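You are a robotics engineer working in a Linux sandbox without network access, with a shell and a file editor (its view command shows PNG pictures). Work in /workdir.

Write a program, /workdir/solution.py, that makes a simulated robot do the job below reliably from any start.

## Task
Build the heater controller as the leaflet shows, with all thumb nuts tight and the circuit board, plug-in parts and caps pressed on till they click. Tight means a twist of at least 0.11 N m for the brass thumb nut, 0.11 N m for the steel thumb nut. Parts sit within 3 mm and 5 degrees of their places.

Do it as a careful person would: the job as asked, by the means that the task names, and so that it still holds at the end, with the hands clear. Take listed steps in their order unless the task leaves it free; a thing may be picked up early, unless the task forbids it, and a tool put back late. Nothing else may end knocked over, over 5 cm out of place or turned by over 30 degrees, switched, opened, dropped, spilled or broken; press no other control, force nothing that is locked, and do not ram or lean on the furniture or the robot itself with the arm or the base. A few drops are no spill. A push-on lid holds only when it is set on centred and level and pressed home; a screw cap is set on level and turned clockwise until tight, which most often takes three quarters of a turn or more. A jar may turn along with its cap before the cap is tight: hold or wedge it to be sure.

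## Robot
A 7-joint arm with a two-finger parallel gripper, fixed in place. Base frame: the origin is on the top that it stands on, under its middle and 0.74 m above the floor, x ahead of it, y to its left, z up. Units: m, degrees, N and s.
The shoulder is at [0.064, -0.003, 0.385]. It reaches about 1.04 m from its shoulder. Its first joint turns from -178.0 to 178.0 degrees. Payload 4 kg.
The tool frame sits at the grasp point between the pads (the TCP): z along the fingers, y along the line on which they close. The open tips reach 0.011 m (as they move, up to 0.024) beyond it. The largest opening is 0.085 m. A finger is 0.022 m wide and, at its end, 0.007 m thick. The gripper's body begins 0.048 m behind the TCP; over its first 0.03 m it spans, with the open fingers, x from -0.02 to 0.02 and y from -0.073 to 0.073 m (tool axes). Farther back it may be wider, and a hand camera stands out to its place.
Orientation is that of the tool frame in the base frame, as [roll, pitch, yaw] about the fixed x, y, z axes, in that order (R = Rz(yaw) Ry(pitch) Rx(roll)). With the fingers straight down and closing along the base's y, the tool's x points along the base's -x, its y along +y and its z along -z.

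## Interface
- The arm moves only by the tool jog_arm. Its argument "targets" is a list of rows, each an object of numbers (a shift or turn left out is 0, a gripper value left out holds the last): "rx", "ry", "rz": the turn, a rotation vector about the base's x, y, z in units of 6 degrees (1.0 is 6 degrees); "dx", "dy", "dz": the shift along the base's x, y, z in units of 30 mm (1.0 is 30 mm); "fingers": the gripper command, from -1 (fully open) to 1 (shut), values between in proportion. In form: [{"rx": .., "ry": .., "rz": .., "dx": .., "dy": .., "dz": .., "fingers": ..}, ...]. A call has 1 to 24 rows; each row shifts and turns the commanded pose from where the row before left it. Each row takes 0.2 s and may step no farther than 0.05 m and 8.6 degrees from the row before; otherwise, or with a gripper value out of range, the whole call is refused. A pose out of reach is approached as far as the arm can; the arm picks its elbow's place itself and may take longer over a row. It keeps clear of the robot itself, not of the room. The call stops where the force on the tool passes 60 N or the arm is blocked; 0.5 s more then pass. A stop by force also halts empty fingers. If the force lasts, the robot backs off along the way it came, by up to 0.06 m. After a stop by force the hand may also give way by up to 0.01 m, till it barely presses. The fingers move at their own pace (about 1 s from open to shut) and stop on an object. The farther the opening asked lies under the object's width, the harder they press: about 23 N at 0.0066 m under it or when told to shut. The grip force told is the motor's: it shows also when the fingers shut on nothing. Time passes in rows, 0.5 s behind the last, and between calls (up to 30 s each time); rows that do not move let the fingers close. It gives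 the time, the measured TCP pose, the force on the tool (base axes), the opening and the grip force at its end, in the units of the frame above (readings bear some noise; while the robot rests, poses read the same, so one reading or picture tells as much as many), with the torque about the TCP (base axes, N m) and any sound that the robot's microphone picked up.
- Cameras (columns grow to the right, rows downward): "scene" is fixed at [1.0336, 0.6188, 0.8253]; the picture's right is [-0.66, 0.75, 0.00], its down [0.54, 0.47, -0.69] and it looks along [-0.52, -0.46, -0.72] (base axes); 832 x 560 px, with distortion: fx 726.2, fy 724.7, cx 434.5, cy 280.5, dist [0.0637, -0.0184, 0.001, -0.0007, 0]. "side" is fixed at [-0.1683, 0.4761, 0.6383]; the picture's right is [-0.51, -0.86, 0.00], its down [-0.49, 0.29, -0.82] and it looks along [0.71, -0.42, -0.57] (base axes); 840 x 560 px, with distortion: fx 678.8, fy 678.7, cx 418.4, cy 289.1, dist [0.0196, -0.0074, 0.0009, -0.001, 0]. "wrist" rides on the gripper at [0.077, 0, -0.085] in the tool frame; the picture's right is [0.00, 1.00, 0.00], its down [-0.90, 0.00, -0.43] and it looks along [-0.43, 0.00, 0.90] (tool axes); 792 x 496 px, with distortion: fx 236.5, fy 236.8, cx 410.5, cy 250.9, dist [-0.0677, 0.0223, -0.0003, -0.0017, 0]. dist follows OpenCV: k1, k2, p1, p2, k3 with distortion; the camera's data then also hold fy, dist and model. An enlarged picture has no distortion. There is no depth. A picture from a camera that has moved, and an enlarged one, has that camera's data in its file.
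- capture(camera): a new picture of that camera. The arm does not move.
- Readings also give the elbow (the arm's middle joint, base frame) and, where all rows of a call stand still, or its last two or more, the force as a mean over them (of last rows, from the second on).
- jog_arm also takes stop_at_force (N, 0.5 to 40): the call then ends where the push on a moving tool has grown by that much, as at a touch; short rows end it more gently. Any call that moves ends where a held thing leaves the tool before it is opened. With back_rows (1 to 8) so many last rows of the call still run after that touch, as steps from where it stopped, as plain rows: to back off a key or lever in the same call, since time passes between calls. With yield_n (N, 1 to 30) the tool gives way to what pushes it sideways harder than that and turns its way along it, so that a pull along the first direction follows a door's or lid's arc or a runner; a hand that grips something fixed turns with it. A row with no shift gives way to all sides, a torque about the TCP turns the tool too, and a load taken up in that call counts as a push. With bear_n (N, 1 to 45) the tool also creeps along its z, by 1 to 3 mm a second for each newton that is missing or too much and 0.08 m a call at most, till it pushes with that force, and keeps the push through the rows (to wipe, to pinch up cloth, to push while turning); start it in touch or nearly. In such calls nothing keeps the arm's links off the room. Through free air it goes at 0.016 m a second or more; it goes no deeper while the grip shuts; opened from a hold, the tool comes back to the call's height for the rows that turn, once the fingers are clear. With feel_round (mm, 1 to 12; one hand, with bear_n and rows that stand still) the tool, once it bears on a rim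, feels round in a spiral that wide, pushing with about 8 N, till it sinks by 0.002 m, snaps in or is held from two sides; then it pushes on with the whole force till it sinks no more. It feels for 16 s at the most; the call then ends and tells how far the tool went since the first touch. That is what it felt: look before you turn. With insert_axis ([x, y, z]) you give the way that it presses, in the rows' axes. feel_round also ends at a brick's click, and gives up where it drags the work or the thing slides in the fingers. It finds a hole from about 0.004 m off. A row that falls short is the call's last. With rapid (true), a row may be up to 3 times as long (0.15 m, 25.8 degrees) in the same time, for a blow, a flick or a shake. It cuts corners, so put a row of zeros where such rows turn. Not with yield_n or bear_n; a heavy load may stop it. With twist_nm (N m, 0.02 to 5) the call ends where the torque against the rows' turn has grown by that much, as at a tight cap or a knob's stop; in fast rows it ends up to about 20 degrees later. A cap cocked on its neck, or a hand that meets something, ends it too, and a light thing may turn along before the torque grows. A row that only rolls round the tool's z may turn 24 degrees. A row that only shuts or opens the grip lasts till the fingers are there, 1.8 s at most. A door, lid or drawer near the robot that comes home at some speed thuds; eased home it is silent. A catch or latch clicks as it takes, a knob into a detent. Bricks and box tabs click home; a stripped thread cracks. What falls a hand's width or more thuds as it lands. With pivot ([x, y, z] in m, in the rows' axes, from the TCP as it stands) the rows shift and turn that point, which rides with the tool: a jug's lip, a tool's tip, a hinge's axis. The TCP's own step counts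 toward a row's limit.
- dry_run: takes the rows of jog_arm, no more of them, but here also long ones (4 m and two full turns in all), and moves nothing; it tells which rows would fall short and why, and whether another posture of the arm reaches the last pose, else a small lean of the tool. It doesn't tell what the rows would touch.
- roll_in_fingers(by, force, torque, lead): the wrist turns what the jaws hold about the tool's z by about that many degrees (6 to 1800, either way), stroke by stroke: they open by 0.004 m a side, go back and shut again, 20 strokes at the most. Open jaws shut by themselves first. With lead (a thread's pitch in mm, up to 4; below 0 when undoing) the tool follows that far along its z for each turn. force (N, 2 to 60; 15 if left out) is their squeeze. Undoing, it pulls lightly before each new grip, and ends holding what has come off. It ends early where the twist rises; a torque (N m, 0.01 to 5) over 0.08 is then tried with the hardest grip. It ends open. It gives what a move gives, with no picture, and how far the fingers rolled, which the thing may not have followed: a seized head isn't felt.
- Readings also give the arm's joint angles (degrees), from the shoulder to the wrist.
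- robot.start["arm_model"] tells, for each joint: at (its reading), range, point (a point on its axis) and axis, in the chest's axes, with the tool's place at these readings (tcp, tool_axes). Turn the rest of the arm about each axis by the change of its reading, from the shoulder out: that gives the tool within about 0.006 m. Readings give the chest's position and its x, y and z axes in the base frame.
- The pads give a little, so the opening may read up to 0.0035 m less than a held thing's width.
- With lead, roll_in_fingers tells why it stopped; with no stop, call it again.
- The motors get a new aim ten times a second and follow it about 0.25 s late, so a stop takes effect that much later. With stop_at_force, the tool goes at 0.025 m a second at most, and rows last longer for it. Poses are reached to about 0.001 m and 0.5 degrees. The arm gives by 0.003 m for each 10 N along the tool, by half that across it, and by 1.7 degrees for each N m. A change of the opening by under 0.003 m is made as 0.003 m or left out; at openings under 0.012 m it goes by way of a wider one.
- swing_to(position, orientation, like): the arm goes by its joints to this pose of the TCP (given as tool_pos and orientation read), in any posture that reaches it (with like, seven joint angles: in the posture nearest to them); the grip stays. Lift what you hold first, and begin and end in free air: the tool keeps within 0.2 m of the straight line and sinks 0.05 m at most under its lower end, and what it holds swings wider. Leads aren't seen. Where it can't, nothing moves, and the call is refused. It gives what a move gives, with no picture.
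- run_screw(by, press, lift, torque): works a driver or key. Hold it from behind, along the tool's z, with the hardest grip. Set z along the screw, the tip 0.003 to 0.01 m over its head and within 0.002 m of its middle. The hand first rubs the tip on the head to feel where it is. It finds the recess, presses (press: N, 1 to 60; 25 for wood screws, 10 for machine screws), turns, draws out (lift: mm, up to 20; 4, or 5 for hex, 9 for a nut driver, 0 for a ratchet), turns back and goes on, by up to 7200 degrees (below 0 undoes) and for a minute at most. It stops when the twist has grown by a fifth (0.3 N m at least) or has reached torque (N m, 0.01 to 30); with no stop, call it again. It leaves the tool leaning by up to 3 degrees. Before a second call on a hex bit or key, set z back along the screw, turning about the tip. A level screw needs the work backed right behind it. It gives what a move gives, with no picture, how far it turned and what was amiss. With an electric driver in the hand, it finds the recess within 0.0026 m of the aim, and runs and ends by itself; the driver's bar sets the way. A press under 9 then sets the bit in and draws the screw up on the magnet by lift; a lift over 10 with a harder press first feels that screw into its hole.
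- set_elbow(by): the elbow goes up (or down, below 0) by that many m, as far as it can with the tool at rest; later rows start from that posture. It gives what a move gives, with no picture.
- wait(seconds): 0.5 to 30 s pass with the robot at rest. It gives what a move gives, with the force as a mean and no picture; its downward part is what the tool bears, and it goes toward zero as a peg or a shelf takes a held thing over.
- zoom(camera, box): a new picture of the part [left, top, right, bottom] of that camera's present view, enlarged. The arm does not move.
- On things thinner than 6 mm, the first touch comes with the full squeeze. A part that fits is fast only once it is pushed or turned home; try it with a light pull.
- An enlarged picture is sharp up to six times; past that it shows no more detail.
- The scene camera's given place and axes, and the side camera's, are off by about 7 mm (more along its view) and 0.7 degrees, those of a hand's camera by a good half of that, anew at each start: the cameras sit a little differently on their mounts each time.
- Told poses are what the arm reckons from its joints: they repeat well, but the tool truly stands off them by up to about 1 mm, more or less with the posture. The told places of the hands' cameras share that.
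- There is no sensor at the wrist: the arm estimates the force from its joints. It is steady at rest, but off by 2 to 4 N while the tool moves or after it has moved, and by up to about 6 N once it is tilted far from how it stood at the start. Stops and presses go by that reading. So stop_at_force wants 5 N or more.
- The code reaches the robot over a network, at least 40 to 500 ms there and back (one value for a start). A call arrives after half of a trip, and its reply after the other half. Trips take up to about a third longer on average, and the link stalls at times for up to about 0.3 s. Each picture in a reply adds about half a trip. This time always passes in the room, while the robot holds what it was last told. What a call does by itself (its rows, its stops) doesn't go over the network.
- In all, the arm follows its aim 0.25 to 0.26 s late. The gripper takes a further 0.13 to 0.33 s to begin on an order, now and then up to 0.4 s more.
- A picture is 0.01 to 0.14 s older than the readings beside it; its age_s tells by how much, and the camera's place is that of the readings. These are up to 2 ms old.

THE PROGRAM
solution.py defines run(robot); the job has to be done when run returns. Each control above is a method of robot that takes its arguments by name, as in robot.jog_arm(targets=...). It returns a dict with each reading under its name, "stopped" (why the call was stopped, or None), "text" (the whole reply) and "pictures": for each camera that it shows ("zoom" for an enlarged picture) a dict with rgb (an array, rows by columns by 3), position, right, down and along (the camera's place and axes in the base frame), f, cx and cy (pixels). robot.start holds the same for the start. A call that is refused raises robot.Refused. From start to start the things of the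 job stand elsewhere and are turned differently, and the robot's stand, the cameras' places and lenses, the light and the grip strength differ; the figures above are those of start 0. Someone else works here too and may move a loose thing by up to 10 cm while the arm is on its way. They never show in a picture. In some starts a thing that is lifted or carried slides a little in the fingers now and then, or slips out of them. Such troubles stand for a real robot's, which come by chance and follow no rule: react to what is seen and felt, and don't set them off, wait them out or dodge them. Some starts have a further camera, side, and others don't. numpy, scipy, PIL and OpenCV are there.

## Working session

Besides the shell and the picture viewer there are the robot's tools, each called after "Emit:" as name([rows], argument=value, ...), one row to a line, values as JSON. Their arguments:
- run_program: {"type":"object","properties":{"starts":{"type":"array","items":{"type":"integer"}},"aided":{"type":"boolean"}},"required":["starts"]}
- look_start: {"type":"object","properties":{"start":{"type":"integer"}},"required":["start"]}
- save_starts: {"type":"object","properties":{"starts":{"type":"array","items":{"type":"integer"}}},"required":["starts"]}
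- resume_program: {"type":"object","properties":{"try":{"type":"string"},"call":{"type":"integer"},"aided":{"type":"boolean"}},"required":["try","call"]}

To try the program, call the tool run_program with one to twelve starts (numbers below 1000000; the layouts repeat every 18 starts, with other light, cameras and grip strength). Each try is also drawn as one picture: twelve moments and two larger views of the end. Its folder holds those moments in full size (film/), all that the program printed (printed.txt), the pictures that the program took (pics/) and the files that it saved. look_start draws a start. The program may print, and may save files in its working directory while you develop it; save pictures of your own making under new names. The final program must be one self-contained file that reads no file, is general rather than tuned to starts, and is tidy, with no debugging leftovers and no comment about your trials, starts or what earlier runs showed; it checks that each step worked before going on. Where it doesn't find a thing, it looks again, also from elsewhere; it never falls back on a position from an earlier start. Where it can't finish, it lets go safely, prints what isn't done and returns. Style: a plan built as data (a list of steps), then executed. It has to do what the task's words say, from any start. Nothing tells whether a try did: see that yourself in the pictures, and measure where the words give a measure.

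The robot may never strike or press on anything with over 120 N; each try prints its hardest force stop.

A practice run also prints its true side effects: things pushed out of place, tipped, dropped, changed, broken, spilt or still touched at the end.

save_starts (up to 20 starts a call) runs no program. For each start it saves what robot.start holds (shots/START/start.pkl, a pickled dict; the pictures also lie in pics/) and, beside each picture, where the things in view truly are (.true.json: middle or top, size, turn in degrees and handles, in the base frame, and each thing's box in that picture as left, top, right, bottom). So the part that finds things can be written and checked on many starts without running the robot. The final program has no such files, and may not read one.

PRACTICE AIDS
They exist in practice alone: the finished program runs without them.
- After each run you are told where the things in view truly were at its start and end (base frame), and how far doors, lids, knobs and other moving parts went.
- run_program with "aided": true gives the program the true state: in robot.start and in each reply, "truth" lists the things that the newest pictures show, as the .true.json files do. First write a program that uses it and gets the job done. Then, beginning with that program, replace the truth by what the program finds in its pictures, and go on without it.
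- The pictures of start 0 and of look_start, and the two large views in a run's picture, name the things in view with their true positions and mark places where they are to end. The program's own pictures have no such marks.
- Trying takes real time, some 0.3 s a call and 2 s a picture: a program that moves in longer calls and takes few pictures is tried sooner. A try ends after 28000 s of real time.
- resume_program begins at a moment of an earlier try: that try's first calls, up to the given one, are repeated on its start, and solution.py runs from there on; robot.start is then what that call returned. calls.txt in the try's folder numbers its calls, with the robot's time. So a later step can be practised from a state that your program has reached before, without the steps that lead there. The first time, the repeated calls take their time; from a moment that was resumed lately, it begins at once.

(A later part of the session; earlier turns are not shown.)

```bash
cd /workdir; cat src/50_bench.py src/60_grasps.py
```

```text
# --------------------------------------------------------------------------------- the work place

FREE_AIR = 0.025
BENCH_PLACES = [(x, 0.13) for x in (-0.3, -0.1, 0.1, 0.3)] + [(x, -0.07) for x in (0.3, 0.1, -0.1, -0.3)]
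OUTER_PLACES = [(-0.32, -0.22), (0.32, -0.22)]


@dataclass(eq=False)
class Part(Body):
    """One of the kit's parts; its pose is None while it isn't known."""
    name: str = ""
    started: bool = False           # it stands on its stud or in its socket, but isn't fast yet
    seated: bool = False
    score: float = 0.0              # how well its edges matched when it was last seen closely

    @property
    def kind(self):
        return KINDS[self.name]

    @property
    def middle(self):
        return apply(self.pose, self.shape.middle)


class Workplace:
    """What the robot knows of its bench, and how it gets about there."""

    def __init__(self, robot, names):
        self.hand, self.arm = Hand(robot), Arm(robot.start)
        self.chassis, self.bench = Body(chassis_shape(), None), Body(bench_shape(), None)
        self.parts = [Part(KINDS[name].shape, None, name=name) for name in names]
        self.fixtures, self.gains = [], np.ones(3)

    @property
    def held(self):
        return next((part for part in self.parts if part.held), None)

    @property
    def level(self):
        """The height of the mat's top."""
        return self.bench.pose[2, 3] + MAT_TOP * MM

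    def obstacles(self, *but):
        placed = [part for part in self.parts if part.pose is not None and not part.held]
        return [body for body in self.fixtures + placed if body not in but]

    def balls(self, opening):
        """The hand with what it holds, as balls in the tool's frame."""
        if self.held is None:
            return hand_balls(opening)
        points = apply(self.held.pose, np.vstack([self.held.shape.corners, self.held.shape.edges[::5, :3]]))
        return np.vstack([hand_balls(opening), np.column_stack([points, np.zeros(len(points))])])

    def gap(self, angles, balls):
        tool = self.arm.forward(angles)[0]
        return clearance(np.vstack([moved(tool, balls), self.arm.forearm_balls(angles)]), self.obstacles())

    def in_free_air(self, pose, angles, balls):
        """The pose, raised until the hand is well clear of everything: (gap, pose, angles)."""
        best = self.gap(angles, balls), pose, angles
        for height in (0.02, 0.04, 0.07):
            raised = self.arm.refine(shift(z=height) @ pose, angles) if best[0] < FREE_AIR else None
            if raised is not None and self.arm.strain(raised) < np.inf and self.gap(raised, balls) > best[0] + 0.003:
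                best = self.gap(raised, balls), shift(z=height) @ pose, raised
        return best

    def travel(self, goal, angles):
        """Rises clear, swings over by the joints with the arm lifted as far as is needed, and sinks to the goal."""
        hand, balls = self.hand, self.balls(self.hand.width)
        first_gap, first, start = self.in_free_air(hand.aim, hand.angles, balls)
        last_gap, last, end = self.in_free_air(goal, angles, balls)
        needed = min(FREE_AIR, first_gap - 0.003, last_gap - 0.003)
        for raised, both_ends in ((0, False), (8, False), (16, False), (12, True), (25, True), (40, True)):
            count = int(np.degrees(np.abs(end - start)[:6].max()) / 50) + (2 if raised else 1)
            stops = np.linspace(start, end, count + 1) + np.radians([0, -raised, 0, 0, 0, 0, 0])
            route = [start, *(stops if both_ends else stops[1:-1]), end]
            path = np.vstack([np.linspace(a, b, 12) for a, b in zip(route, route[1:])])
            if all(self.gap(each, balls) >= needed for each in path):
                break
        else:
            raise NoWay("there is no clear way for the arm")
        stopped = first is not hand.aim and hand.move(first, 0.012)
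        for stop in route[1:]:
            stopped = stopped or hand.swing(last if stop is end else self.arm.forward(stop)[0], stop)
        if stopped or last is not goal and hand.move(goal, 0.012):
            raise Trouble(f"the arm was stopped on its way ({hand.reply['stopped']})")

    def viewpoint(self, target, distance, yaws, tilts=(0, 15, 30, -15, -30), bias=12):
        """The easiest pose that has the target that far from the camera, bias degrees off the fingers' way."""
        balls, best = self.balls(self.hand.width), (np.inf, None, None)
        sight = self.hand.mount[:3, 3] + distance * turn("y", -bias)[:3, 2]
        for (rank, yaw), tilt in itertools.product(enumerate(yaws), tilts):
            pose = shift(*target) @ hand_down(yaw, tilt) @ shift(*-sight)
            cost = 4 * rank + abs(tilt - tilts[0])
            strain, angles = self.arm.posture([pose]) if cost < best[0] else (np.inf, None)
            if cost + strain < best[0] and self.gap(angles, balls) > 0.025:
                best = cost + strain, pose, angles
        if best[1] is None:
            raise NoWay("there is no place to look from")
        return best[1:]

    def outward(self, point):
        """Yaws for the hand at a point, with the camera away from the arm's column first."""
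        bearing = np.degrees(np.arctan2(*(point[:2] - self.arm.shoulder[:2])[::-1]))
        return bearing + np.array([0, 40, -40, 80, -80, 120, -120, 160, -160])

    def find_chassis(self):
        """Finds the chassis in the first pictures, or else in new ones from high above."""
        pictures = self.hand.robot.start["pictures"]
        sightings = [find_chassis(View(pictures["wrist"], MOUNT))]
        if sightings[0][0] < 0.5:
            sightings += [find_chassis(View(pictures[name])) for name in pictures if name != "wrist"]
        for bearing in (0, -45, 45, -90, 90):
            if max(score for score, _ in sightings) >= 0.5:
                break
            self.hand.rise(0.45 - self.hand.tool[2, 3])
            overview = turn("z", bearing) @ shift(0.45, 0, 0.45) @ hand_down(0, 15)
            self.travel(overview, self.arm.posture([overview])[1])
            sightings.append(find_chassis(self.hand.look()))
        score, pose = max(sightings, key=lambda sighting: sighting[0])
        if score < 0.5:
            raise Trouble("the chassis was not found")
        self.anchor(shift(*pose[:2, 3], (MAT_THICKNESS - MAT_TOP) * MM) @ turn("z", heading(pose)))

    def anchor(self, pose):
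        """Sets the chassis and the bench's fixed things round it."""
        self.chassis.pose = self.bench.pose = pose
        self.fixtures = [self.chassis, self.bench, Body(holders_shape(), pose),
                         Body(leaflet_shape(), pose @ LEAFLET_PLACE), Body(stand_shape(), np.eye(4))]

    def follow_chassis(self, views):
        """Notes where the chassis, which stands loose, now is with all that sits on it."""
        seen, others = Body(self.chassis.shape, self.chassis.pose), self.obstacles(self.chassis) + [self.held] * bool(self.held)
        sigma = spread(0.7, 0.1, 0.02, 0.15)
        refine(views, seen, sigma, others, 0.001)
        score, count = match(views, seen, others)
        if score < 0.4 and count > 80:
            views, others = [self.hand.look()], [self.held] * bool(self.held)
            turned = [self.chassis.pose @ turn("z", yaw) for yaw in np.arange(-30, 31, 1.5)]
            seen.pose = search(views, seen.shape, turned, grid(0.11, 0.002), 0.003, points=200)[0][1]
            score = refine(views, seen, sigma * (5, 5, 1, 1, 1, 10), others, 0.003)
        if score >= 0.4:
            change = seen.pose @ inverse(self.chassis.pose)
            for body in [self.chassis] + [part for part in self.parts if part.seated]:
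                body.pose = change @ body.pose

    def calibrate(self):
        """Looks at the chassis from all sides to learn its exact place and how the camera sits."""
        views, hand = [], self.hand
        middle = apply(self.chassis.pose, [0, 0, 25 * MM])
        bearing = self.outward(middle)[0]
        hand.grip(0.06)
        for yaw, tilt in ((135, 0), (45, 20), (-45, -5), (-135, 15), (0, 0)):
            self.travel(*self.viewpoint(middle, 0.24, bearing + yaw + np.array([0, 15, -15]), (tilt, tilt + 10, 0)))
            views.append(hand.look(apply(self.chassis.pose, self.chassis.shape.corners), 0.012))
        pads = [hand.look(apply(hand.tool, views[-1].hand.shape.corners[[0, 7, 80, 87]]), 0.012)]
        slips = []
        for view in views:
            body = Body(self.chassis.shape, self.chassis.pose)
            turned = [body.pose @ turn("z", more) for more in np.arange(-2.5, 3)]
            body.pose = search([view], body.shape, turned, grid(0.021, 0.0015), 0.002, points=200)[0][1]
            fit([view], body, spread(3, 3, 1, 1))
            slips.append(body.pose)
        hand.mount = calibrate(views, pads, self.chassis, slips)
        if match(views, self.chassis)[0] < 0.5:
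            raise Trouble("the chassis does not look as it should")
        self.anchor(self.chassis.pose)

    def levels(self, spot):
        """The heights of the surfaces on which a thing at this spot may lie."""
        x, y = apply(inverse(self.bench.pose), spot)[:2] / MM
        inside_mat = min(x - MAT_LOW[0], y - MAT_LOW[1], MAT_HIGH[0] - x, MAT_HIGH[1] - y)
        on_plate = np.min((95, 65) - np.abs(apply(inverse(self.chassis.pose), spot)[:2]) / MM)
        return ([self.level] * int(inside_mat > -10 and on_plate < 10) + [self.chassis.pose[2, 3]] * int(on_plate > -10)
                + [self.level - MAT_THICKNESS * MM] * int(inside_mat < 5))

    def sweep(self, places, side=0):
        """Pictures from high above these places of the bench."""
        views = []
        self.hand.grip(OPEN)
        for x, y in places:
            spot = apply(self.bench.pose, [x, y, MAT_TOP * MM])
            with suppress(NoWay):
                self.travel(*self.viewpoint(spot, 0.33, np.roll(self.outward(spot), -side), bias=6))
                views.append(self.hand.look(spot[None], 0.15))
        return views

    def leads(self, views, top, kind, count):
        """Where a part of this kind may be, the likeliest first."""
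        others = self.obstacles()
        if kind.patch:
            found = []
            for spot in top.spots(kind, count):
                showing = [view for view in views if view.inside(view.project(spot), 3)] or views
                levels = [level + kind.perch * MM for level in self.levels(spot)]
                found.append(recognise(showing, kind, spot, levels, others, thorough=False))
        else:
            found = [(score, pose) for score, pose in find_panels(views, kind, self.bench.pose, others)
                     if clearance(np.r_[apply(pose, kind.shape.middle), 0][None], others) > 0.004
                     and colour_share(views, Body(kind.shape, pose), kind.colour, self.gains, others) > kind.tint]
        poses = []
        for score, pose in sorted(found, key=lambda result: -result[0]):
            if score > 0.3 and all(apart(pose, other)[0] > 0.6 * kind.shape.radius for other in poses):
                poses.append(pose)
        return poses

    def top_view(self, views):
        top = TopView(views, self.bench.pose, self.gains)
        for body in self.obstacles(self.bench):
            top.cover(body)
        return top

    def survey(self):
        """Looks over the whole bench and notes where each part seems to be."""
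        views = self.sweep(BENCH_PLACES)
        self.gains = white_balance(views, self.bench.pose)
        top = self.top_view(views)
        top.cover(Body(Shape(3.0).solid(0, 0, 0, 20, 190, 130), self.chassis.pose))
        for name, kind in KINDS.items():
            parts = [part for part in self.parts if part.name == name]
            for part, pose in zip(parts, self.leads(views, top, kind, len(parts) + 4)):
                part.pose = pose
                top.cover(part)
                if kind.perch:
                    length, width = 2 * kind.shape.solids[0, 3:5] / MM
                    self.fixtures.append(Body(Shape(3.0).solid(0, 0, -kind.perch, -1, length, width), pose))
                if not kind.patch:
                    part.pose = pose @ turn("z", 180 * round(heading(inverse(self.chassis.pose) @ pose) / 180))
                    self.fixtures.append(Body(feet_shape(kind.shape), pose))
                    top.cover(self.fixtures[-1])

    def vantage(self, part, earlier):
        """A pose from which the part shows well, from another side than in the earlier views."""
        balls, others, best = self.balls(OPEN), self.obstacles(part), (np.inf, None, None)
        points = apply(part.pose, part.shape.middle + 0.7 * (part.shape.corners[:8] - part.shape.middle))
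        for distance, tilt, yaw in itertools.product((0.18, 0.23), (0, 15, -15, 30, -30), self.outward(part.middle)):
            sight = self.hand.mount[:3, 3] + (distance + 0.6 * part.shape.radius) * turn("y", -28)[:3, 2]
            pose = shift(*part.middle) @ hand_down(yaw, tilt) @ shift(*-sight)
            eye = apply(pose, self.hand.mount[:3, 3])
            angles = [np.degrees(np.arccos(unit(eye - part.middle) @ unit(view.eye - part.middle))) for view in earlier]
            cost = 0.3 * abs(tilt) + 200 * (distance - 0.18) + sum(max(45 - angle, 0) for angle in angles)
            if cost < best[0]:
                hidden = np.any([other.shape.hides(apply(inverse(other.pose), points), apply(inverse(other.pose), eye),
                                                   -MM) for other in others], axis=0)
                strain, joints = self.arm.posture([pose])
                cost += 80 * hidden.mean() + 0.5 * strain
                if cost < best[0] and self.gap(joints, balls) > 0.02:
                    best = cost, pose, joints
        if best[1] is None:
            raise NoWay(f"there is no place from which to see the {part.name}")
        return best[1:]

    def inspect(self, part):
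        """Looks closely from two sides, settles how the part lies and tells whether it is there."""
        views, others, kind = [], self.obstacles(part), part.kind
        self.hand.grip(OPEN)
        for _ in range(2):
            self.travel(*self.vantage(part, views))
            views.append(self.hand.look(apply(part.pose, part.shape.corners), 0.018))
        spot = part.middle
        if kind.patch:
            score = refine(views, part, spread(3, 3, 6, 6), others, 0.003)
        else:
            leaning = [part.pose @ turn("x", angle) for angle in np.arange(-6, 6.1, 0.5)]
            part.pose = search(views, part.shape, leaning, grid(0.003, 0.0005), 0.0005, others)[0][1]
            score = refine(views, part, spread(1, 0.4, 1, 1), others, 0.001)
        if kind.patch and (score < 0.7 or len(kind.rests) > 1):
            levels = [level + kind.perch * MM for level in self.levels(spot)]
            score, part.pose = max((score, part.pose), recognise(views, kind, spot, levels, others),
                                   key=lambda result: result[0])
        part.score = score
        return score > 0.45 and colour_share(views, part, kind.colour, self.gains, others) > kind.tint

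    def locate(self, part):
        """Makes sure of the part's place; if it isn't where it was, looks round there and then everywhere."""
        rounds = [(BENCH_PLACES, 0), (BENCH_PLACES + OUTER_PLACES, 3)]
        if part.pose is not None:
            rounds.insert(0, ([apply(inverse(self.bench.pose), part.middle)[:2]], 0))
            with suppress(NoWay):
                if self.inspect(part):
                    return
        for places, side in rounds:
            part.pose = None
            views = self.sweep(places, side)
            for part.pose in self.leads(views, self.top_view(views), part.kind, 6)[:3] if views else ():
                with suppress(NoWay):
                    if self.inspect(part):
                        return
        part.pose = None
        raise Trouble(f"the {part.name} was not found")


# --------------------------------------------------------------------------------- choosing a grasp

APPROACH = 0.045


@dataclass(eq=False)
class Grasp:
    """Where the tool is in a part's frame while it holds the part."""
    pose: np.ndarray
    width: float
    cost: float = 0.0

    @property
    def tilt(self):
        """The angle between the fingers and the part's axis."""
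        return 180 - lean(self.pose)


@dataclass(eq=False)
class Access:
    """How the hand gets at a part in a grasp."""
    cost: float
    place: np.ndarray = None        # the part's pose
    angles: np.ndarray = None       # the joints before the hand goes in
    opening: float = OPEN


def grasp_at(pinch, tilt, tip=(0, 0, 0), cost=0.0):
    """The grasp with the fingers at this tilt and their tips at this point of the pinch."""
    return Grasp(pinch.pose @ shift(*tip) @ hand_down(0, tilt) @ shift(z=-tip_reach(pinch.width)), pinch.width, cost)


@cache
def variants(pinch, tilt):
    """The grasps of a pinch at one tilt, deeper and shallower and to either side, the firmest first."""
    facing, (length, _, height) = hand_down(0, tilt)[:3, :3], np.ceil(pinch.patch.max(0) / MM / 2) * 2 + 6
    tips = lattice(np.arange(-length, length + 1, 2), [0], np.arange(-height, height + 1, 1.5)) * MM
    x, _, z = np.moveaxis((pinch.patch - tips[:, None]) @ facing, 2, 0)
    covered = ((np.abs(x) < 0.0105) & (z < -0.5 * MM) & (z > -0.03)).sum(1)
    costs = 30 * (1 - covered / covered.max()) + 0.7 * np.abs(tips @ facing[:, 0]) / MM
    useful = (covered > 0.25 * covered.max()) & (z.max(1) > -0.006)
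    return [grasp_at(pinch, tilt, tips[k], costs[k]) for k in np.argsort(costs) if useful[k]]


class Planner:
    """Chooses grasps, and places to set parts down, that the arm can reach without touching anything."""

    def __init__(self, place):
        self.place, self.arm, self.reached = place, place.arm, {}

    @staticmethod
    def slant(tool):
        return 60 * abs(tool[2, 1]) + 0.008 * (180 - lean(tool)) ** 2

    def reach(self, tool):
        """What it costs the arm to go in to this pose and then up from it, and the posture to do it in."""
        key = np.round(tool * 300).astype(int).tobytes()
        if key not in self.reached:
            way = [tool @ shift(z=-APPROACH), tool, shift(z=0.05) @ tool, shift(z=0.09) @ tool]
            strain, angles = self.arm.posture(way) if tool[2, 2] < -0.45 else (np.inf, None)
            if angles is not None and clearance(self.arm.forearm_balls(angles), self.place.fixtures) < 0.015:
                strain = np.inf
            self.reached[key] = 0.4 * strain + self.slant(tool), angles
        return self.reached[key]

    @staticmethod
    def grazes(grasp, pose, obstacles):
        """A quick test of whether the finger tips would touch something."""
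        tips = lattice((-0.01, 0.01), (-grasp.width / 2 - 0.004, grasp.width / 2 + 0.004), [tip_reach(grasp.width) - MM], [MM])
        return clearance(moved(pose @ grasp.pose, tips), obstacles, MM) < 0.7 * MM

    def room(self, grasp, pose, obstacles):
        """What it costs to fit the hand in at a part in this pose, and how wide to open the fingers there."""
        tool = pose @ grasp.pose
        shut = moved(tool, hand_balls(grasp.width))
        least = clearance(shut, obstacles, 0.004)
        for margin, penalty in ((0.012, 0), (0.007, 3), (0.004, 8)) if least > 0.7 * MM else ():
            opening = np.clip(grasp.width + margin, 0.0125, OPEN)
            balls = hand_balls(opening)
            swept = [moved(tool @ shift(z=-back), balls) for back in (0, 0.015, 0.03, APPROACH)]
            gap = clearance(np.vstack(swept + [shut + (0, 0, up, 0) for up in (0.02, 0.045)]), obstacles, least)
            if gap > min(0.9 * least, 1.5 * MM):
                return penalty + 3 * (4 - gap / MM), opening
        return np.inf, OPEN

    def best_grasp(self, part, pose, allowed, targets):
        """The best grasp of the part at this pose that also suits one of the poses that targets gives for it.

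        allowed gives a cost for a grasp. Gives (cost, grasp, access at the pose).
        """
        best, ways, here = (np.inf, None, None), [], self.place.obstacles(part)
        for pinch, tilt in itertools.product(part.kind.pinches, range(-180, 180, 5)):
            plain = grasp_at(pinch, tilt)
            if (pose @ plain.pose)[2, 2] < -0.45:
                ways.append((allowed(plain) + self.slant(pose @ plain.pose), plain, pinch, tilt))
        for least, plain, pinch, tilt in sorted(ways, key=lambda way: way[0]):
            strain = self.reach(pose @ plain.pose)[0] if least < best[0] else np.inf
            for grasp in variants(pinch, tilt) if strain < np.inf else ():
                cost = allowed(grasp) + grasp.cost + strain
                ends = targets(grasp) if cost < best[0] and not self.grazes(grasp, pose, here) else []
                if not ends or cost + ends[0][0] + self.slant(ends[0][1] @ grasp.pose) >= best[0]:
                    continue
                tight, opening = self.room(grasp, pose, here)
                if cost + tight < best[0]:
                    cost += tight + self.best_access(part, grasp, ends, best[0] - cost - tight, plain).cost
                    if cost < best[0] and self.reach(pose @ grasp.pose)[0] < np.inf:
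                        best = cost, grasp, Access(cost, pose, self.reach(pose @ grasp.pose)[1], opening)
        return best

    def best_access(self, part, grasp, targets, limit=np.inf, like=None):
        """The best of these poses, each with a cost, at which to set down a part that is held in this grasp."""
        best = Access(np.inf)
        for extra, pose in targets:
            strain, angles = self.reach(pose @ (like or grasp).pose) if extra < min(limit, best.cost) else (np.inf, None)
            if extra + strain < min(limit, best.cost):
                tight, opening = self.room(grasp, pose, self.place.obstacles(part))
                best = min(best, Access(extra + strain + tight, pose, angles, opening), key=lambda access: access.cost)
        return best

    def free_spot(self, part):
        """A place on the mat that is clear all round and in easy reach."""
        place = self.place
        spots = apply(place.bench.pose, lattice(np.arange(-320, 321, 15), np.arange(-100, 156, 15), [MAT_TOP + 7]) * MM)
        gaps = np.min([body.shape.distance(apply(inverse(body.pose), spots))
                       for body in place.obstacles(part, place.bench)], axis=0) - part.shape.radius
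        tall = np.min([body.shape.distance(apply(inverse(body.pose), spots + 0.04 * UP))
                       for body in place.obstacles(part, place.bench) if body.shape.half[2] > 0.02], axis=0)
        span = np.linalg.norm(spots[:, :2] - self.arm.shoulder[:2], axis=1)
        merit = np.minimum(gaps, 0.035) + 0.3 * np.minimum(tall, 0.11) - 0.5 * np.maximum(np.abs(span - 0.5) - 0.13, 0)
        return spots[merit.argmax()] - 7 * MM * UP

    def rest_at(self, part, grasp, spot, up, yaws):
        """Poses in which to let go of the part at the spot, with this direction of it up, each with a cost."""
        x = np.eye(3)[0] if up[2] else UP
        rest, lowest = frame(rotation=np.array([x, np.cross(up, x), up])), part.shape.lowest(up)
        fingers = moved(rest @ grasp.pose, hand_balls(grasp.width))
        drop = max(0.0, 1.5 * MM + lowest - np.min(fingers[:, 2] - fingers[:, 3]))
        if drop > (0.2 if part.kind.symmetry and up[2] else 5) * MM:
            return []
        rest = shift(*-apply(rest, part.shape.middle)[:2], drop - lowest) @ rest
        return [(extra + 3 * drop / MM, shift(*spot) @ turn("z", yaw) @ rest) for extra, yaw in yaws]

    def upright_at(self, part, grasp, spot):
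        yaws = self.place.outward(spot) - heading(grasp.pose)
        return self.rest_at(part, grasp, spot, UP, zip(0.5 * np.arange(len(yaws)), yaws))

    def lying_at(self, part, grasp, spot, yaws):
        up = -grasp.pose[:3, 2] * (1, 1, 0)
        if np.linalg.norm(up) < 0.5 or len(part.kind.rests) == 1:
            return []
        up = unit(up * (np.abs(up) == np.abs(up).max()) if part.kind.symmetry else up)
        return self.rest_at(part, grasp, spot, up, yaws)

    def open_sides(self, part, spot):
        """Directions from which the hand can come slanting at the spot, each with a cost."""
        sides = []
        for yaw in range(0, 360, 30):
            tool = shift(*spot + 0.012 * UP) @ hand_down(yaw + 180, 45) @ shift(z=-0.022)
            if clearance(moved(tool, hand_balls(0.03)), self.place.obstacles(part, self.place.bench)) > 0.01:
                sides.append((self.reach(tool)[0], yaw))
        return sorted(side for side in sides if side[0] < np.inf)

    def aims(self, part, step, seats):
        """What may be done with the part, the most useful first: seat it, stand it up somewhere, lay it in the open.

        Each aim is a cost for a way to hold the part and a function that gives poses to let go of it in.
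        """
        yield (lambda grasp: 0.3 * grasp.tilt if step.suits(grasp) else np.inf,
               lambda grasp: [(0.0, seat) for seat in seats])
        if part.kind.patch:
            spot = self.free_spot(part)
            yield lambda grasp: 0.1 * grasp.tilt, lambda grasp: self.upright_at(part, grasp, spot)
            sides = self.open_sides(part, spot)
            yield lambda grasp: 0.0, lambda grasp: self.lying_at(part, grasp, spot, sides)
```

```bash
cd /workdir; cat src/70_skills.py src/80_plan.py; cat dev/hook.py dev/x_caps.py dev/x_none.py
```

```text
# ------------------------------------------------------------------------------------ handling parts

CARRY_HEIGHT = 0.085        # of a carried part's underside over the chassis' plate
THREAD_PITCH = 0.8          # mm
ATTEMPTS = 6


class Fitter:
    """Takes parts up, carries them, fits them and checks them."""

    def __init__(self, place):
        self.place, self.hand, self.planner = place, place.hand, Planner(place)
        self.grasp = self.origin = None     # how the last part was held, and where it was taken from

    def take(self, part, grasp, access):
        """Closes the fingers on a part that lies at rest."""
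        place, hand = self.place, self.hand
        hand.grip(access.opening)
        place.travel(part.pose @ grasp.pose @ shift(z=-APPROACH), access.angles)
        view = hand.look(apply(part.pose, part.shape.corners), 0.008)
        seen = Body(part.shape, part.pose)
        if refine([view], seen, spread(1, 0.15, 0.3, 1), place.obstacles(part), 0.002) < 0.6 * part.score:
            raise Trouble(f"the {part.name} is no longer where it was")
        part.pose, goal = seen.pose, seen.pose @ grasp.pose
        blocked = hand.move(goal @ shift(z=-0.022), 0.01) or hand.move(goal, 0.005, stop_at_force=12)
        if not blocked:
            hand.grip(0)
        if blocked or not max(grasp.width - 0.0045, MM) < hand.width < grasp.width + 0.003:
            self.let_go(part, access.opening)
            raise Trouble(f"the {part.name} was not gripped")
        x, _, z = (inverse(hand.tool) @ goal)[:3, 3]
        self.grasp, self.origin = replace(grasp), replace(access, place=part.pose)
        part.pose, part.held = shift(x, 0, z) @ inverse(grasp.pose), True

    def lift(self, part):
        """Raises the held part to where it can be carried, but never the chassis with it."""
        lowest = apply(self.hand.tool @ part.pose, part.shape.corners)[:, 2].min()
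        height = max(self.place.bench.pose[2, 3] + CARRY_HEIGHT - lowest, 0.025)
        if self.hand.rise(height, 0.005, stop_at_force=9) and self.still_held(part):
            self.let_go(part, self.origin.opening)
            raise Trouble(f"the {part.name} is stuck")

    def let_go(self, part, opening):
        """Opens the fingers and draws them out."""
        hand = self.hand
        if part.held:
            part.pose, part.held = hand.tool @ part.pose, False
        if apart(hand.aim, hand.tool)[0] > 0.002:
            hand.move(shift(z=hand.tool[2, 3] - hand.aim[2, 3] - MM) @ hand.aim, 0.004)
        hand.grip(opening)
        hand.move(hand.aim @ shift(z=-APPROACH), 0.012)

    def still_held(self, part):
        """Whether the part is in the fingers; if it has slipped out, it is taken to lie right below."""
        if part.held and self.hand.width < max(self.grasp.width - 0.0045, MM):
            part.pose, part.held = self.hand.tool @ part.pose, False
            part.pose = shift(z=self.place.level + part.shape.half.min() - part.middle[2]) @ part.pose
        return part.held

    def see_held(self, part, leeway=0.4 * MM):
        """Measures how the part sits in the fingers. If it is off by more than leeway, it has slid or swung."""
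        if not self.still_held(part):
            raise Trouble(f"the {part.name} has slipped out")
        before, firm = part.pose, np.r_[np.array([1.0, 0.2, 0.15]) * MM, np.radians([0.5, 2.0, 0.5])]
        view = self.hand.look(apply(self.hand.tool @ part.pose, part.shape.corners), 0.012)
        score = refine([view], part, firm, [], 0.002)
        pivot = shift(z=tip_reach(self.hand.width) - 0.007)
        swung = [pivot @ turn("y", angle) @ inverse(pivot) @ before for angle in np.r_[-40:-10:2, -10:10, 10:41:2]]
        slides = np.arange(-10, 16, 0.25)[:, None] * MM * unit(-self.hand.tool[2, :3] * (1, 0, 1))
        bodies = [Body(part.shape, pose, held=True) for _, pose in search([view], part.shape, swung, slides, 0.4 * MM, held=True)[:4]]
        scores = [refine([view], body, firm / 2, [], 0.001) for body in bodies]
        if max(scores) > score + (0.06 if apart(part.pose, before)[0] < leeway else -0.04):
            score, part.pose = max(scores), bodies[int(np.argmax(scores))].pose
        part.score, self.grasp.pose = max(score, 0.5), inverse(part.pose)
        if score < 0.3:
            raise Trouble(f"the {part.name} can't be made out in the fingers")

    def hover(self, access, grasp, height):
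        """Brings the hand that high over where it holds a part in this grasp at this place."""
        goal = shift(z=height) @ access.place @ grasp.pose
        angles = self.place.arm.refine(goal, access.angles)
        if angles is None:
            raise NoWay("the arm can't get over the place")
        self.place.travel(goal, angles)

    def set_down(self, part, access):
        """Leaves the held part on the bench."""
        if access.cost == np.inf:
            raise NoWay(f"there is no place to put the {part.name} down")
        self.hover(access, self.grasp, 0.04)
        self.see_held(part)
        goal = access.place @ self.grasp.pose
        self.hand.move(shift(z=0.008) @ goal, 0.012)
        self.hand.move(shift(z=-0.7 * MM) @ goal, 0.002, stop_at_force=6)
        self.let_go(part, access.opening)

    def first_access(self, part, aims):
        """The first of the aims that can be met with the part as it is held: (rank, access)."""
        for rank, (allowed, targets) in enumerate(aims):
            access = self.planner.best_access(part, self.grasp, targets(self.grasp) if allowed(self.grasp) < np.inf else ())
            if access.cost < np.inf:
                return rank, access
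        return len(aims), self.origin

    def fetch(self, part, step, seats):
        """Gets the part into the hand in a grasp that suits its seat, regrasping as needed."""
        for _ in range(5):
            if not part.held:
                self.place.locate(part)
            aims = list(self.planner.aims(part, step, seats))
            if not part.held:
                choices = (self.planner.best_grasp(part, part.pose, *aim)[1:] for aim in aims)
                grasp, access = next((choice for choice in choices if choice[0]), (None, None))
                if grasp is None:
                    raise Trouble(f"there is no way to take the {part.name}")
                self.take(part, grasp, access)
                self.lift(part)
                self.see_held(part, leeway=1.3 * MM)
            rank, access = self.first_access(part, aims)
            if rank == 0:
                return access
            self.set_down(part, access)
        raise Trouble(f"the {part.name} won't come upright")

    def align(self, part, step, receiver, access):
        """Brings the held part just over its seat, by pictures that show both, and notes the seat as seen."""
        place, hand = self.place, self.hand
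        seen, relative = Body(receiver.shape, receiver.pose), step.nearest_seat(receiver, access.place)
        for count in range(5):
            self.see_held(part)
            around = apply(seen.pose @ relative, part.shape.corners)
            view = hand.look(np.vstack([around, around + step.entry * MM * UP]), 0.03)
            if count == 0:
                place.follow_chassis([view])
                if apart(seen.pose, receiver.pose)[0] > 0.005:
                    raise Trouble("the chassis has been moved")
                seen.pose = receiver.pose
            refine([view], seen, spread(0.7, 0.15, 0.03, 0.1), [part] + place.obstacles(receiver), 0.001)
            access.place = seen.pose @ relative
            goal = shift(z=(step.entry + 2.5) * MM) @ access.place @ self.grasp.pose
            corners = apply(part.pose, part.shape.corners[:8])
            miss = apply(goal, corners) - apply(hand.tool, corners)
            if count == 4 or np.linalg.norm(miss[:, :2], axis=1).max() < step.play * MM and miss[:, 2].min() > -0.002:
                break
            if count == 0 and miss[:, 2].mean() < -0.006:
                hand.move(goal, 0.008)
            else:
                error = difference(goal, hand.tool)
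                hand.move(nudged(hand.aim, error * (0.75 if np.abs(miss).max() < 0.0015 else 1)), 0.004)

    def put_in(self, part, step, receiver, access):
        """Lowers the held part into its seat, or as far as it goes onto its thread."""
        hand, rim = self.hand, (step.entry - 2.5) * MM

        def height():
            return (hand.tool @ part.pose)[2, 3] - access.place[2, 3] if self.still_held(part) else 0.0

        self.hover(access, self.grasp, (step.entry + 22) * MM)
        for attempt in range(4):
            self.align(part, step, receiver, access)
            hand.heard = ""
            hand.rise(-height() - 0.003, 0.004, stop_at_force=7)
            if attempt and height() > rim:
                hand.feel(12, 2)
            if step.fastening == "press" and not hand.clicked and self.still_held(part):
                hand.rise(-height() - 0.013, 0.002, stop_at_force=22)
                if not hand.clicked:
                    self.see_held(part)
            elif step.fastening == "lay" and 0.0025 < height() < rim:
                hand.rise(-height() - 0.005, 0.004, stop_at_force=12)
            if not self.still_held(part):
                raise Trouble(f"the {part.name} has slipped out")
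            if hand.clicked or height() < (rim / 2 if step.fastening == "lay" else rim):
                return
            hand.move(shift(z=(step.entry + 5) * MM) @ access.place @ self.grasp.pose, 0.005)
        raise Trouble(f"the {part.name} does not go in")

    def lay(self, part, access):
        self.let_go(part, access.opening)
        return True

    def press(self, part, access):
        """Lets go and, if the part hasn't clicked yet, presses on it with the shut fingers. Tells if it clicked."""
        hand = self.hand
        if part.held:
            self.let_go(part, access.opening)
        if not hand.clicked:
            top = frame((0, 0, part.shape.corners[:, 2].max()), self.grasp.pose[:3, :3]) @ shift(z=-tip_reach(0))
            hand.grip(0)
            self.hover(access, Grasp(top, 0.0), 0.02)
            hand.rise(-0.04, 0.003, stop_at_force=38)
            hand.move(shift(z=APPROACH) @ access.place @ top, 0.012)
        return hand.clicked

    def screw(self, part, access):
        """Runs a nut down its stud and tightens it, then once more and harder. Tells if it got tight."""
        hand, stops = self.hand, 0
        if not part.held:
            self.take(part, self.grasp, access)
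        for _ in range(7):
            stopped = hand.do("roll_in_fingers", by=900, force=15 + 10 * stops, torque=0.14 + 0.06 * stops, lead=THREAD_PITCH)
            stops = stops + 1 if "twist" in (stopped or "") else 0
            if stops == 2:
                break
            hand.move(shift(z=MM) @ access.place @ self.grasp.pose, 0.002, stop_at_force=8)
        self.let_go(part, access.opening)
        return stops == 2

    def check(self, part, step, receiver, access):
        """Looks at the part from two sides and tells whether it sits in its seat."""
        place, relative = self.place, step.nearest_seat(receiver, access.place)
        part.pose, others = access.place, place.obstacles(part)
        views = [self.hand.look(apply(part.pose, part.shape.corners), 0.025)]
        with suppress(NoWay):
            place.travel(*place.vantage(part, views))
            views.append(self.hand.look(apply(part.pose, part.shape.corners), 0.025))
        place.follow_chassis(views)
        seat, shifts = receiver.pose @ relative, grid(0.0015, 0.0005, np.arange(-1.5, step.entry + 6, 0.5) * MM)
        part.pose = search(views, part.shape, [seat], shifts, 0.0005, others, points=200)[0][1]
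        part.score = refine(views, part, spread(0.7, 1, 1, 1), others, 0.001)
        miss, angle = difference(part.pose, seat)[:3], apart(part.pose, seat)[1]
        part.started = step.fastening != "lay" and part.score > 0.45 and miss[2] < (step.entry - 1.5) * MM
        return part.score > 0.45 and np.linalg.norm(miss) < 0.0026 and angle < 4

    def recover(self, part):
        """Gets the hand back into free air after a trouble."""
        with suppress(Trouble):
            if self.still_held(part):
                self.lift(part)
            else:
                self.hand.rise(0.03)

    def fit_part(self, part, step):
        """Does one step of the plan and tells whether it worked."""
        receiver = next((other for other in self.place.parts if other.name == step.onto), self.place.chassis)
        fasten, access = {"lay": self.lay, "press": self.press, "screw": self.screw}[step.fastening], None
        for _ in range(ATTEMPTS):
            try:
                if not part.started:
                    access = self.fetch(part, step, step.seats(receiver))
                    self.put_in(part, step, receiver, access)
                part.started = False
                fast = fasten(part, access)
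                if not self.check(part, step, receiver, access):
                    raise Trouble(f"the {part.name} does not sit right")
                if not fast:
                    raise Trouble(f"the {part.name} is not fast yet")
                part.seated = True
                return True
            except Trouble as trouble:
                print(f"Trouble: {trouble}.")
                self.recover(part)
        return False

    def withdraw(self):
        """Puts down whatever is still in the fingers and takes the hand clear."""
        part = self.place.held
        if part and self.still_held(part):
            with suppress(Trouble):
                self.set_down(part, self.first_access(part, list(self.planner.aims(part, None, []))[1:])[1])
        with suppress(Trouble):
            self.hand.rise(0.08)


# ---------------------------------------------------------------------------------------- the plan

@dataclass
class Step:
    """One part, where it goes and how it is made fast there."""
    part: str
    seat: tuple                     # x, y, z in mm and the yaw, in the frame of what it goes onto
    entry: float                    # how high over its seat it first meets what takes it, mm
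    play: float                     # how near it has to be brought over the seat, mm
    fastening: str = "lay"          # lay, press or screw
    most_tilt: float = 41           # how far the fingers may slant against its axis, degrees
    onto: str = "chassis"

    def suits(self, grasp):
        centred = np.linalg.norm(grasp.pose[:2, 3]) < 1.6 * MM
        return grasp.tilt < self.most_tilt and (centred or self.fastening != "screw")

    def seats(self, receiver):
        """The poses in which the part sits rightly."""
        first = receiver.pose @ shift(*np.array(self.seat[:3]) * MM) @ turn("z", self.seat[3])
        return [first @ turn("z", yaw) for yaw in np.arange(0, 360, 360 / (KINDS[self.part].symmetry or 12))]

    def nearest_seat(self, receiver, pose):
        """The seat that is turned most like this pose, in the receiver's frame."""
        return inverse(receiver.pose) @ min(self.seats(receiver), key=lambda seat: apart(seat, pose)[1])


PLAN = [
    Step("heat sink", (50, 0, 0, 0), STUD_TOP, 0.9),
    Step("relay", (50, 0, 12, 0), STUD_TOP - 12, 0.9),
    *[Step("brass nut", (x, y, 32.2, 0), STUD_TOP - 32.2, 0.7, "screw", 4) for x, y in STUDS],
    Step("circuit board", (*BOARD_MIDDLE, STANDOFF_TOP, 0), PEG_TOP - STANDOFF_TOP, 0.7, "press", 16),
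    *[Step(f"{colour} plug", (x, 0, 3.95, 0), 7, 0.4, "press", 11, "circuit board") for colour, x in SOCKETS.items()],
    Step("silver panel", (0, 60.04, 0, 0), POST_TOP, 0.45),
    Step("black panel", (0, -60.04, 0, 0), POST_TOP, 0.45),
    *[Step("vent panel", (x, 0, 0, 90), POST_TOP, 0.45) for x in (90.04, -90.04)],
    Step("lid", (0, 0, POST_TOP, 0), SHAFT_TOP - POST_TOP, 0.7),
    *[Step("steel nut", (x, y, POST_TOP + 2.5, 0), LID_STUD_TOP - POST_TOP - 2.5, 0.7, "screw", 4) for x, y in LID_STUDS],
    *[Step(f"{colour} cap", (*SHAFTS[colour], 55, 0), SHAFT_TOP - 55, 0.6, "press", 11) for colour in ("green", "orange")],
]


def run(robot):
    place = Workplace(robot, [step.part for step in PLAN])
    fitter = Fitter(place)
    try:
        place.find_chassis()
        place.calibrate()
        place.survey()
        for step, part in zip(PLAN, place.parts):
            if not part.seated and not fitter.fit_part(part, step):
                break
    except Trouble as trouble:
        print(f"Trouble: {trouble}.")
    fitter.withdraw()
    missing = [part.name for part in place.parts if not part.seated]
    print(f"Not done: {', '.join(missing)}." if missing else "The heater controller is built.")

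# ======== DEV HOOKS
import warnings; warnings.simplefilter('ignore')
import sys, builtins, pickle, time as _time, traceback
_LOG=open('log.txt','w'); _T0=_time.time(); VIEWS=[]
def log(*a): builtins.print(*a,file=_LOG,flush=True)
def fmt(p): return f"[{p[0,3]*1e3:.2f} {p[1,3]*1e3:.2f} {p[2,3]*1e3:.2f} | {' '.join('%.2f'%x for x in Rotation.from_matrix(p[:3,:3]).as_euler('xyz',degrees=True))}]"
def fd(e): return f"[{' '.join('%.2f'%x for x in e[:3]*1e3)} | {' '.join('%.2f'%x for x in np.degrees(e[3:]))}]"
NC=[0]; WP=[None]
STATE=None
class Spy:
    def __init__(s,r):
        s._r=r; s.start=r.start; s.Refused=r.Refused
        if STATE:
            s.start=dict(STATE['start'],**{k:v for k,v in r.start.items() if k!='pictures'}); s.start['pictures']['wrist']['rgb']=np.zeros((496,792,3)); NC[0]=STATE['call']
    def __getattr__(s,n):
        def f(**k):
            try: r=getattr(s._r,n)(**k)
            except s._r.Refused as e:
                NC[0]+=1; log(f'#{NC[0]} {n} REFUSED {e} {k}'); raise
            NC[0]+=1
            if n in('zoom','capture'):
                p=dict(list(r['pictures'].values())[0]); p.update(tool=WP[0].hand.tool,width=WP[0].hand.width,mount=WP[0].hand.mount if WP[0] else None)
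                VIEWS.append((NC[0],p)); log(f'#{NC[0]} {n} {k.get("box","")}')
                if SAVE:
                    q=dict(p); q['rgb']=None; pickle.dump(q,open(f'v{NC[0]:04d}.pkl','wb'))
                return r
            a={x:y for x,y in k.items() if x not in('targets','position','orientation','like')}
            if 'targets' in k:
                t=k['targets']; a['n']=len(t); a['d']=[round(sum(x.get(c,0) for x in t)*30,2) for c in('dx','dy','dz')]
                if 'fingers' in t[-1]: a['w']=round((1-t[-1]['fingers'])*42.5,1)
            if 'like' in k: a['err']=round(float(np.abs(np.array(k['like'])-r['joint angles']).max()),1)
            T=frame(r['tool_pos'],Rotation.from_euler('xyz',r['orientation'],degrees=True).as_matrix())
            if WP[0] is not None and WP[0].bench.pose is not None: T=inverse(WP[0].bench.pose)@T
            std=('clock','tool_pos','orientation','ft_force','mean force','moment','width','gripper_force','joint angles','elbow','stopped','text','pictures','truth','chest position','chest axes',"joints allow a turn about the tool's z of")
            ex={x:y for x,y in r.items() if x not in std and not x.startswith('stopped')}
            log(f"#{NC[0]} t={r['clock']:.0f}/{_time.time()-_T0:.0f} {n} {a} -> [{' '.join('%.1f'%x for x in T[:3,3]*1e3)}] F={r['ft_force']} w={r['width']*1e3:.1f} g={r['gripper_force']} {(r['stopped'] or '').replace('the force on the tool changed by as much as was asked','TOUCH').split('; the commanded')[0]} {ex or ''}"+(f" M={r['moment']}" if n=='roll_in_fingers' or 'twist_nm' in k else ''))
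            if TEXT: log('   '+r['text'].replace('\n',' ; '))
            return r
        return f
SAVE=True; TEXT=False
_refine=refine
def refine(views,body,sigma,others,miss):
    p0=body.pose; r=_refine(views,body,sigma,others,miss)
    if sys._getframe(1).f_code.co_name not in('best_fit','find_panels','see_held','<listcomp>','check','align'):
        log(f'   fit[{sys._getframe(1).f_code.co_name}] {getattr(body,"name","body")} {r:.2f} moved {fd(difference(body.pose,p0))} at {fmt(body.pose if body.held else inverse(WP[0].bench.pose)@body.pose)}')
    return r
def traced(cls,name,show=None):
    f=getattr(cls,name)
    def g(self,*a,**k):
        t=_time.time(); who=next((x.name for x in a if isinstance(x,Part)),'')
        try: r=f(self,*a,**k)
        except Exception as e: log(f'== {name} {who} RAISED {type(e).__name__} {e}'); raise
        log(f'== {name} {who} {_time.time()-t:.0f}s',show(self,r,*a) if show else ''); return r
    setattr(cls,name,g)
def pp(p): return 'None' if p.pose is None else fmt(p.pose if p.held else inverse(WP[0].bench.pose)@p.pose)
traced(Workplace,'inspect',lambda s,r,p:f'{r} {pp(p)} lean {lean(p.pose):.0f}')
traced(Workplace,'survey',lambda s,r:''.join(f'\n     {p.name} {pp(p)}' for p in s.parts))
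traced(Planner,'best_grasp',lambda s,r,*a:f'cost {r[0]:.1f}'+(f' tilt {r[1].tilt:.0f} w {r[1].width*1e3:.1f} open {r[2].opening*1e3:.1f} gcost {r[1].cost:.1f} {fmt(r[1].pose)}' if r[1] else ''))
def save_state(w,tag):
    pickle.dump(dict(chassis=w.chassis.pose,bench=w.bench.pose,mount=w.hand.mount,gains=w.gains,feet=[(f.shape.solids,f.shape.edges,f.pose) for f in w.fixtures[5:]],parts=[(p.pose,p.held,p.seated,p.score) for p in w.parts],start={k:(v if k!='pictures' else {'wrist':dict(v['wrist'],rgb=None)}) for k,v in w.hand.robot.start.items()}),open(f's{NC[0]:04d}.pkl','wb'))
    log('#### STATE',NC[0],tag)
def load_state(w,d):
    w.anchor(d.get('bench',d['chassis'])); w.chassis.pose=d['chassis']; w.hand.mount=d['mount']; w.gains=d['gains']
    for so,ed,p in d['feet']: sh=Shape(3); sh.solids,sh.edges=so,ed; w.fixtures.append(Body(sh,p))
    for p,q in zip(w.parts,d['parts']): p.pose,p.held,p.seated,p.score=q


def tr_step():
    f=Fitter.fit_part
    def g(self,part,step):
        save_state(self.place,'begin '+part.name); t=_time.time()
        r=f(self,part,step); log('@@ DONE' if r else '@@ FAILED',part.name,pp(part),f'{_time.time()-t:.0f}s'); return r
    Fitter.fit_part=g
    rc=Fitter.recover
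    def rr(self,part,*a):
        log('@@ TROUBLE',part.name,sys.exc_info()[1]); return rc(self,part,*a)
    Fitter.recover=rr
tr_step()
traced(Fitter,'set_down'); traced(Fitter,'take'); traced(Fitter,'align',lambda s,r,p,st,rc,a:'seat '+fmt(inverse(WP[0].bench.pose)@a.place)+' tool_z_at_seat %.1f'%((inverse(WP[0].bench.pose)@a.place@s.grasp.pose)[2,3]*1e3)); traced(Fitter,'check',lambda s,r,p,*a:f'{r} {p.score:.2f} '+fmt(inverse(WP[0].chassis.pose)@p.pose)); traced(Fitter,'see_held',lambda s,r,p,*a:f'{p.score:.2f} '+fmt(p.pose))
def print(*a): log('@@ PRINT',*a)
_Workplace=Workplace
def Workplace(robot,names):
    w=_Workplace(Spy(robot),names); WP[0]=w
    if STATE:
        load_state(w,STATE); w.find_chassis=w.calibrate=w.survey=lambda:None
    return w
_run=run
def run(robot):
    try: _run(robot)
    except Exception: log('@@ CRASH',traceback.format_exc()); builtins.print('CRASH')
    builtins.print('seated',sum(p.seated for p in WP[0].parts),'troubles',sum('@@ TROUBLE' in l for l in open('log.txt')))
_R=run
def run(robot):
    global PLAN
    keep=[s for s in PLAN if 'cap' in s.part]; PLAN=keep+[s for s in PLAN if 'cap' not in s.part]
    f=Fitter.fit_part
    Fitter.fit_part=lambda self,part,step: (f(self,part,step) or True) if 'cap' in part.name else False
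    _R(robot)
ATTEMPTS=2
```

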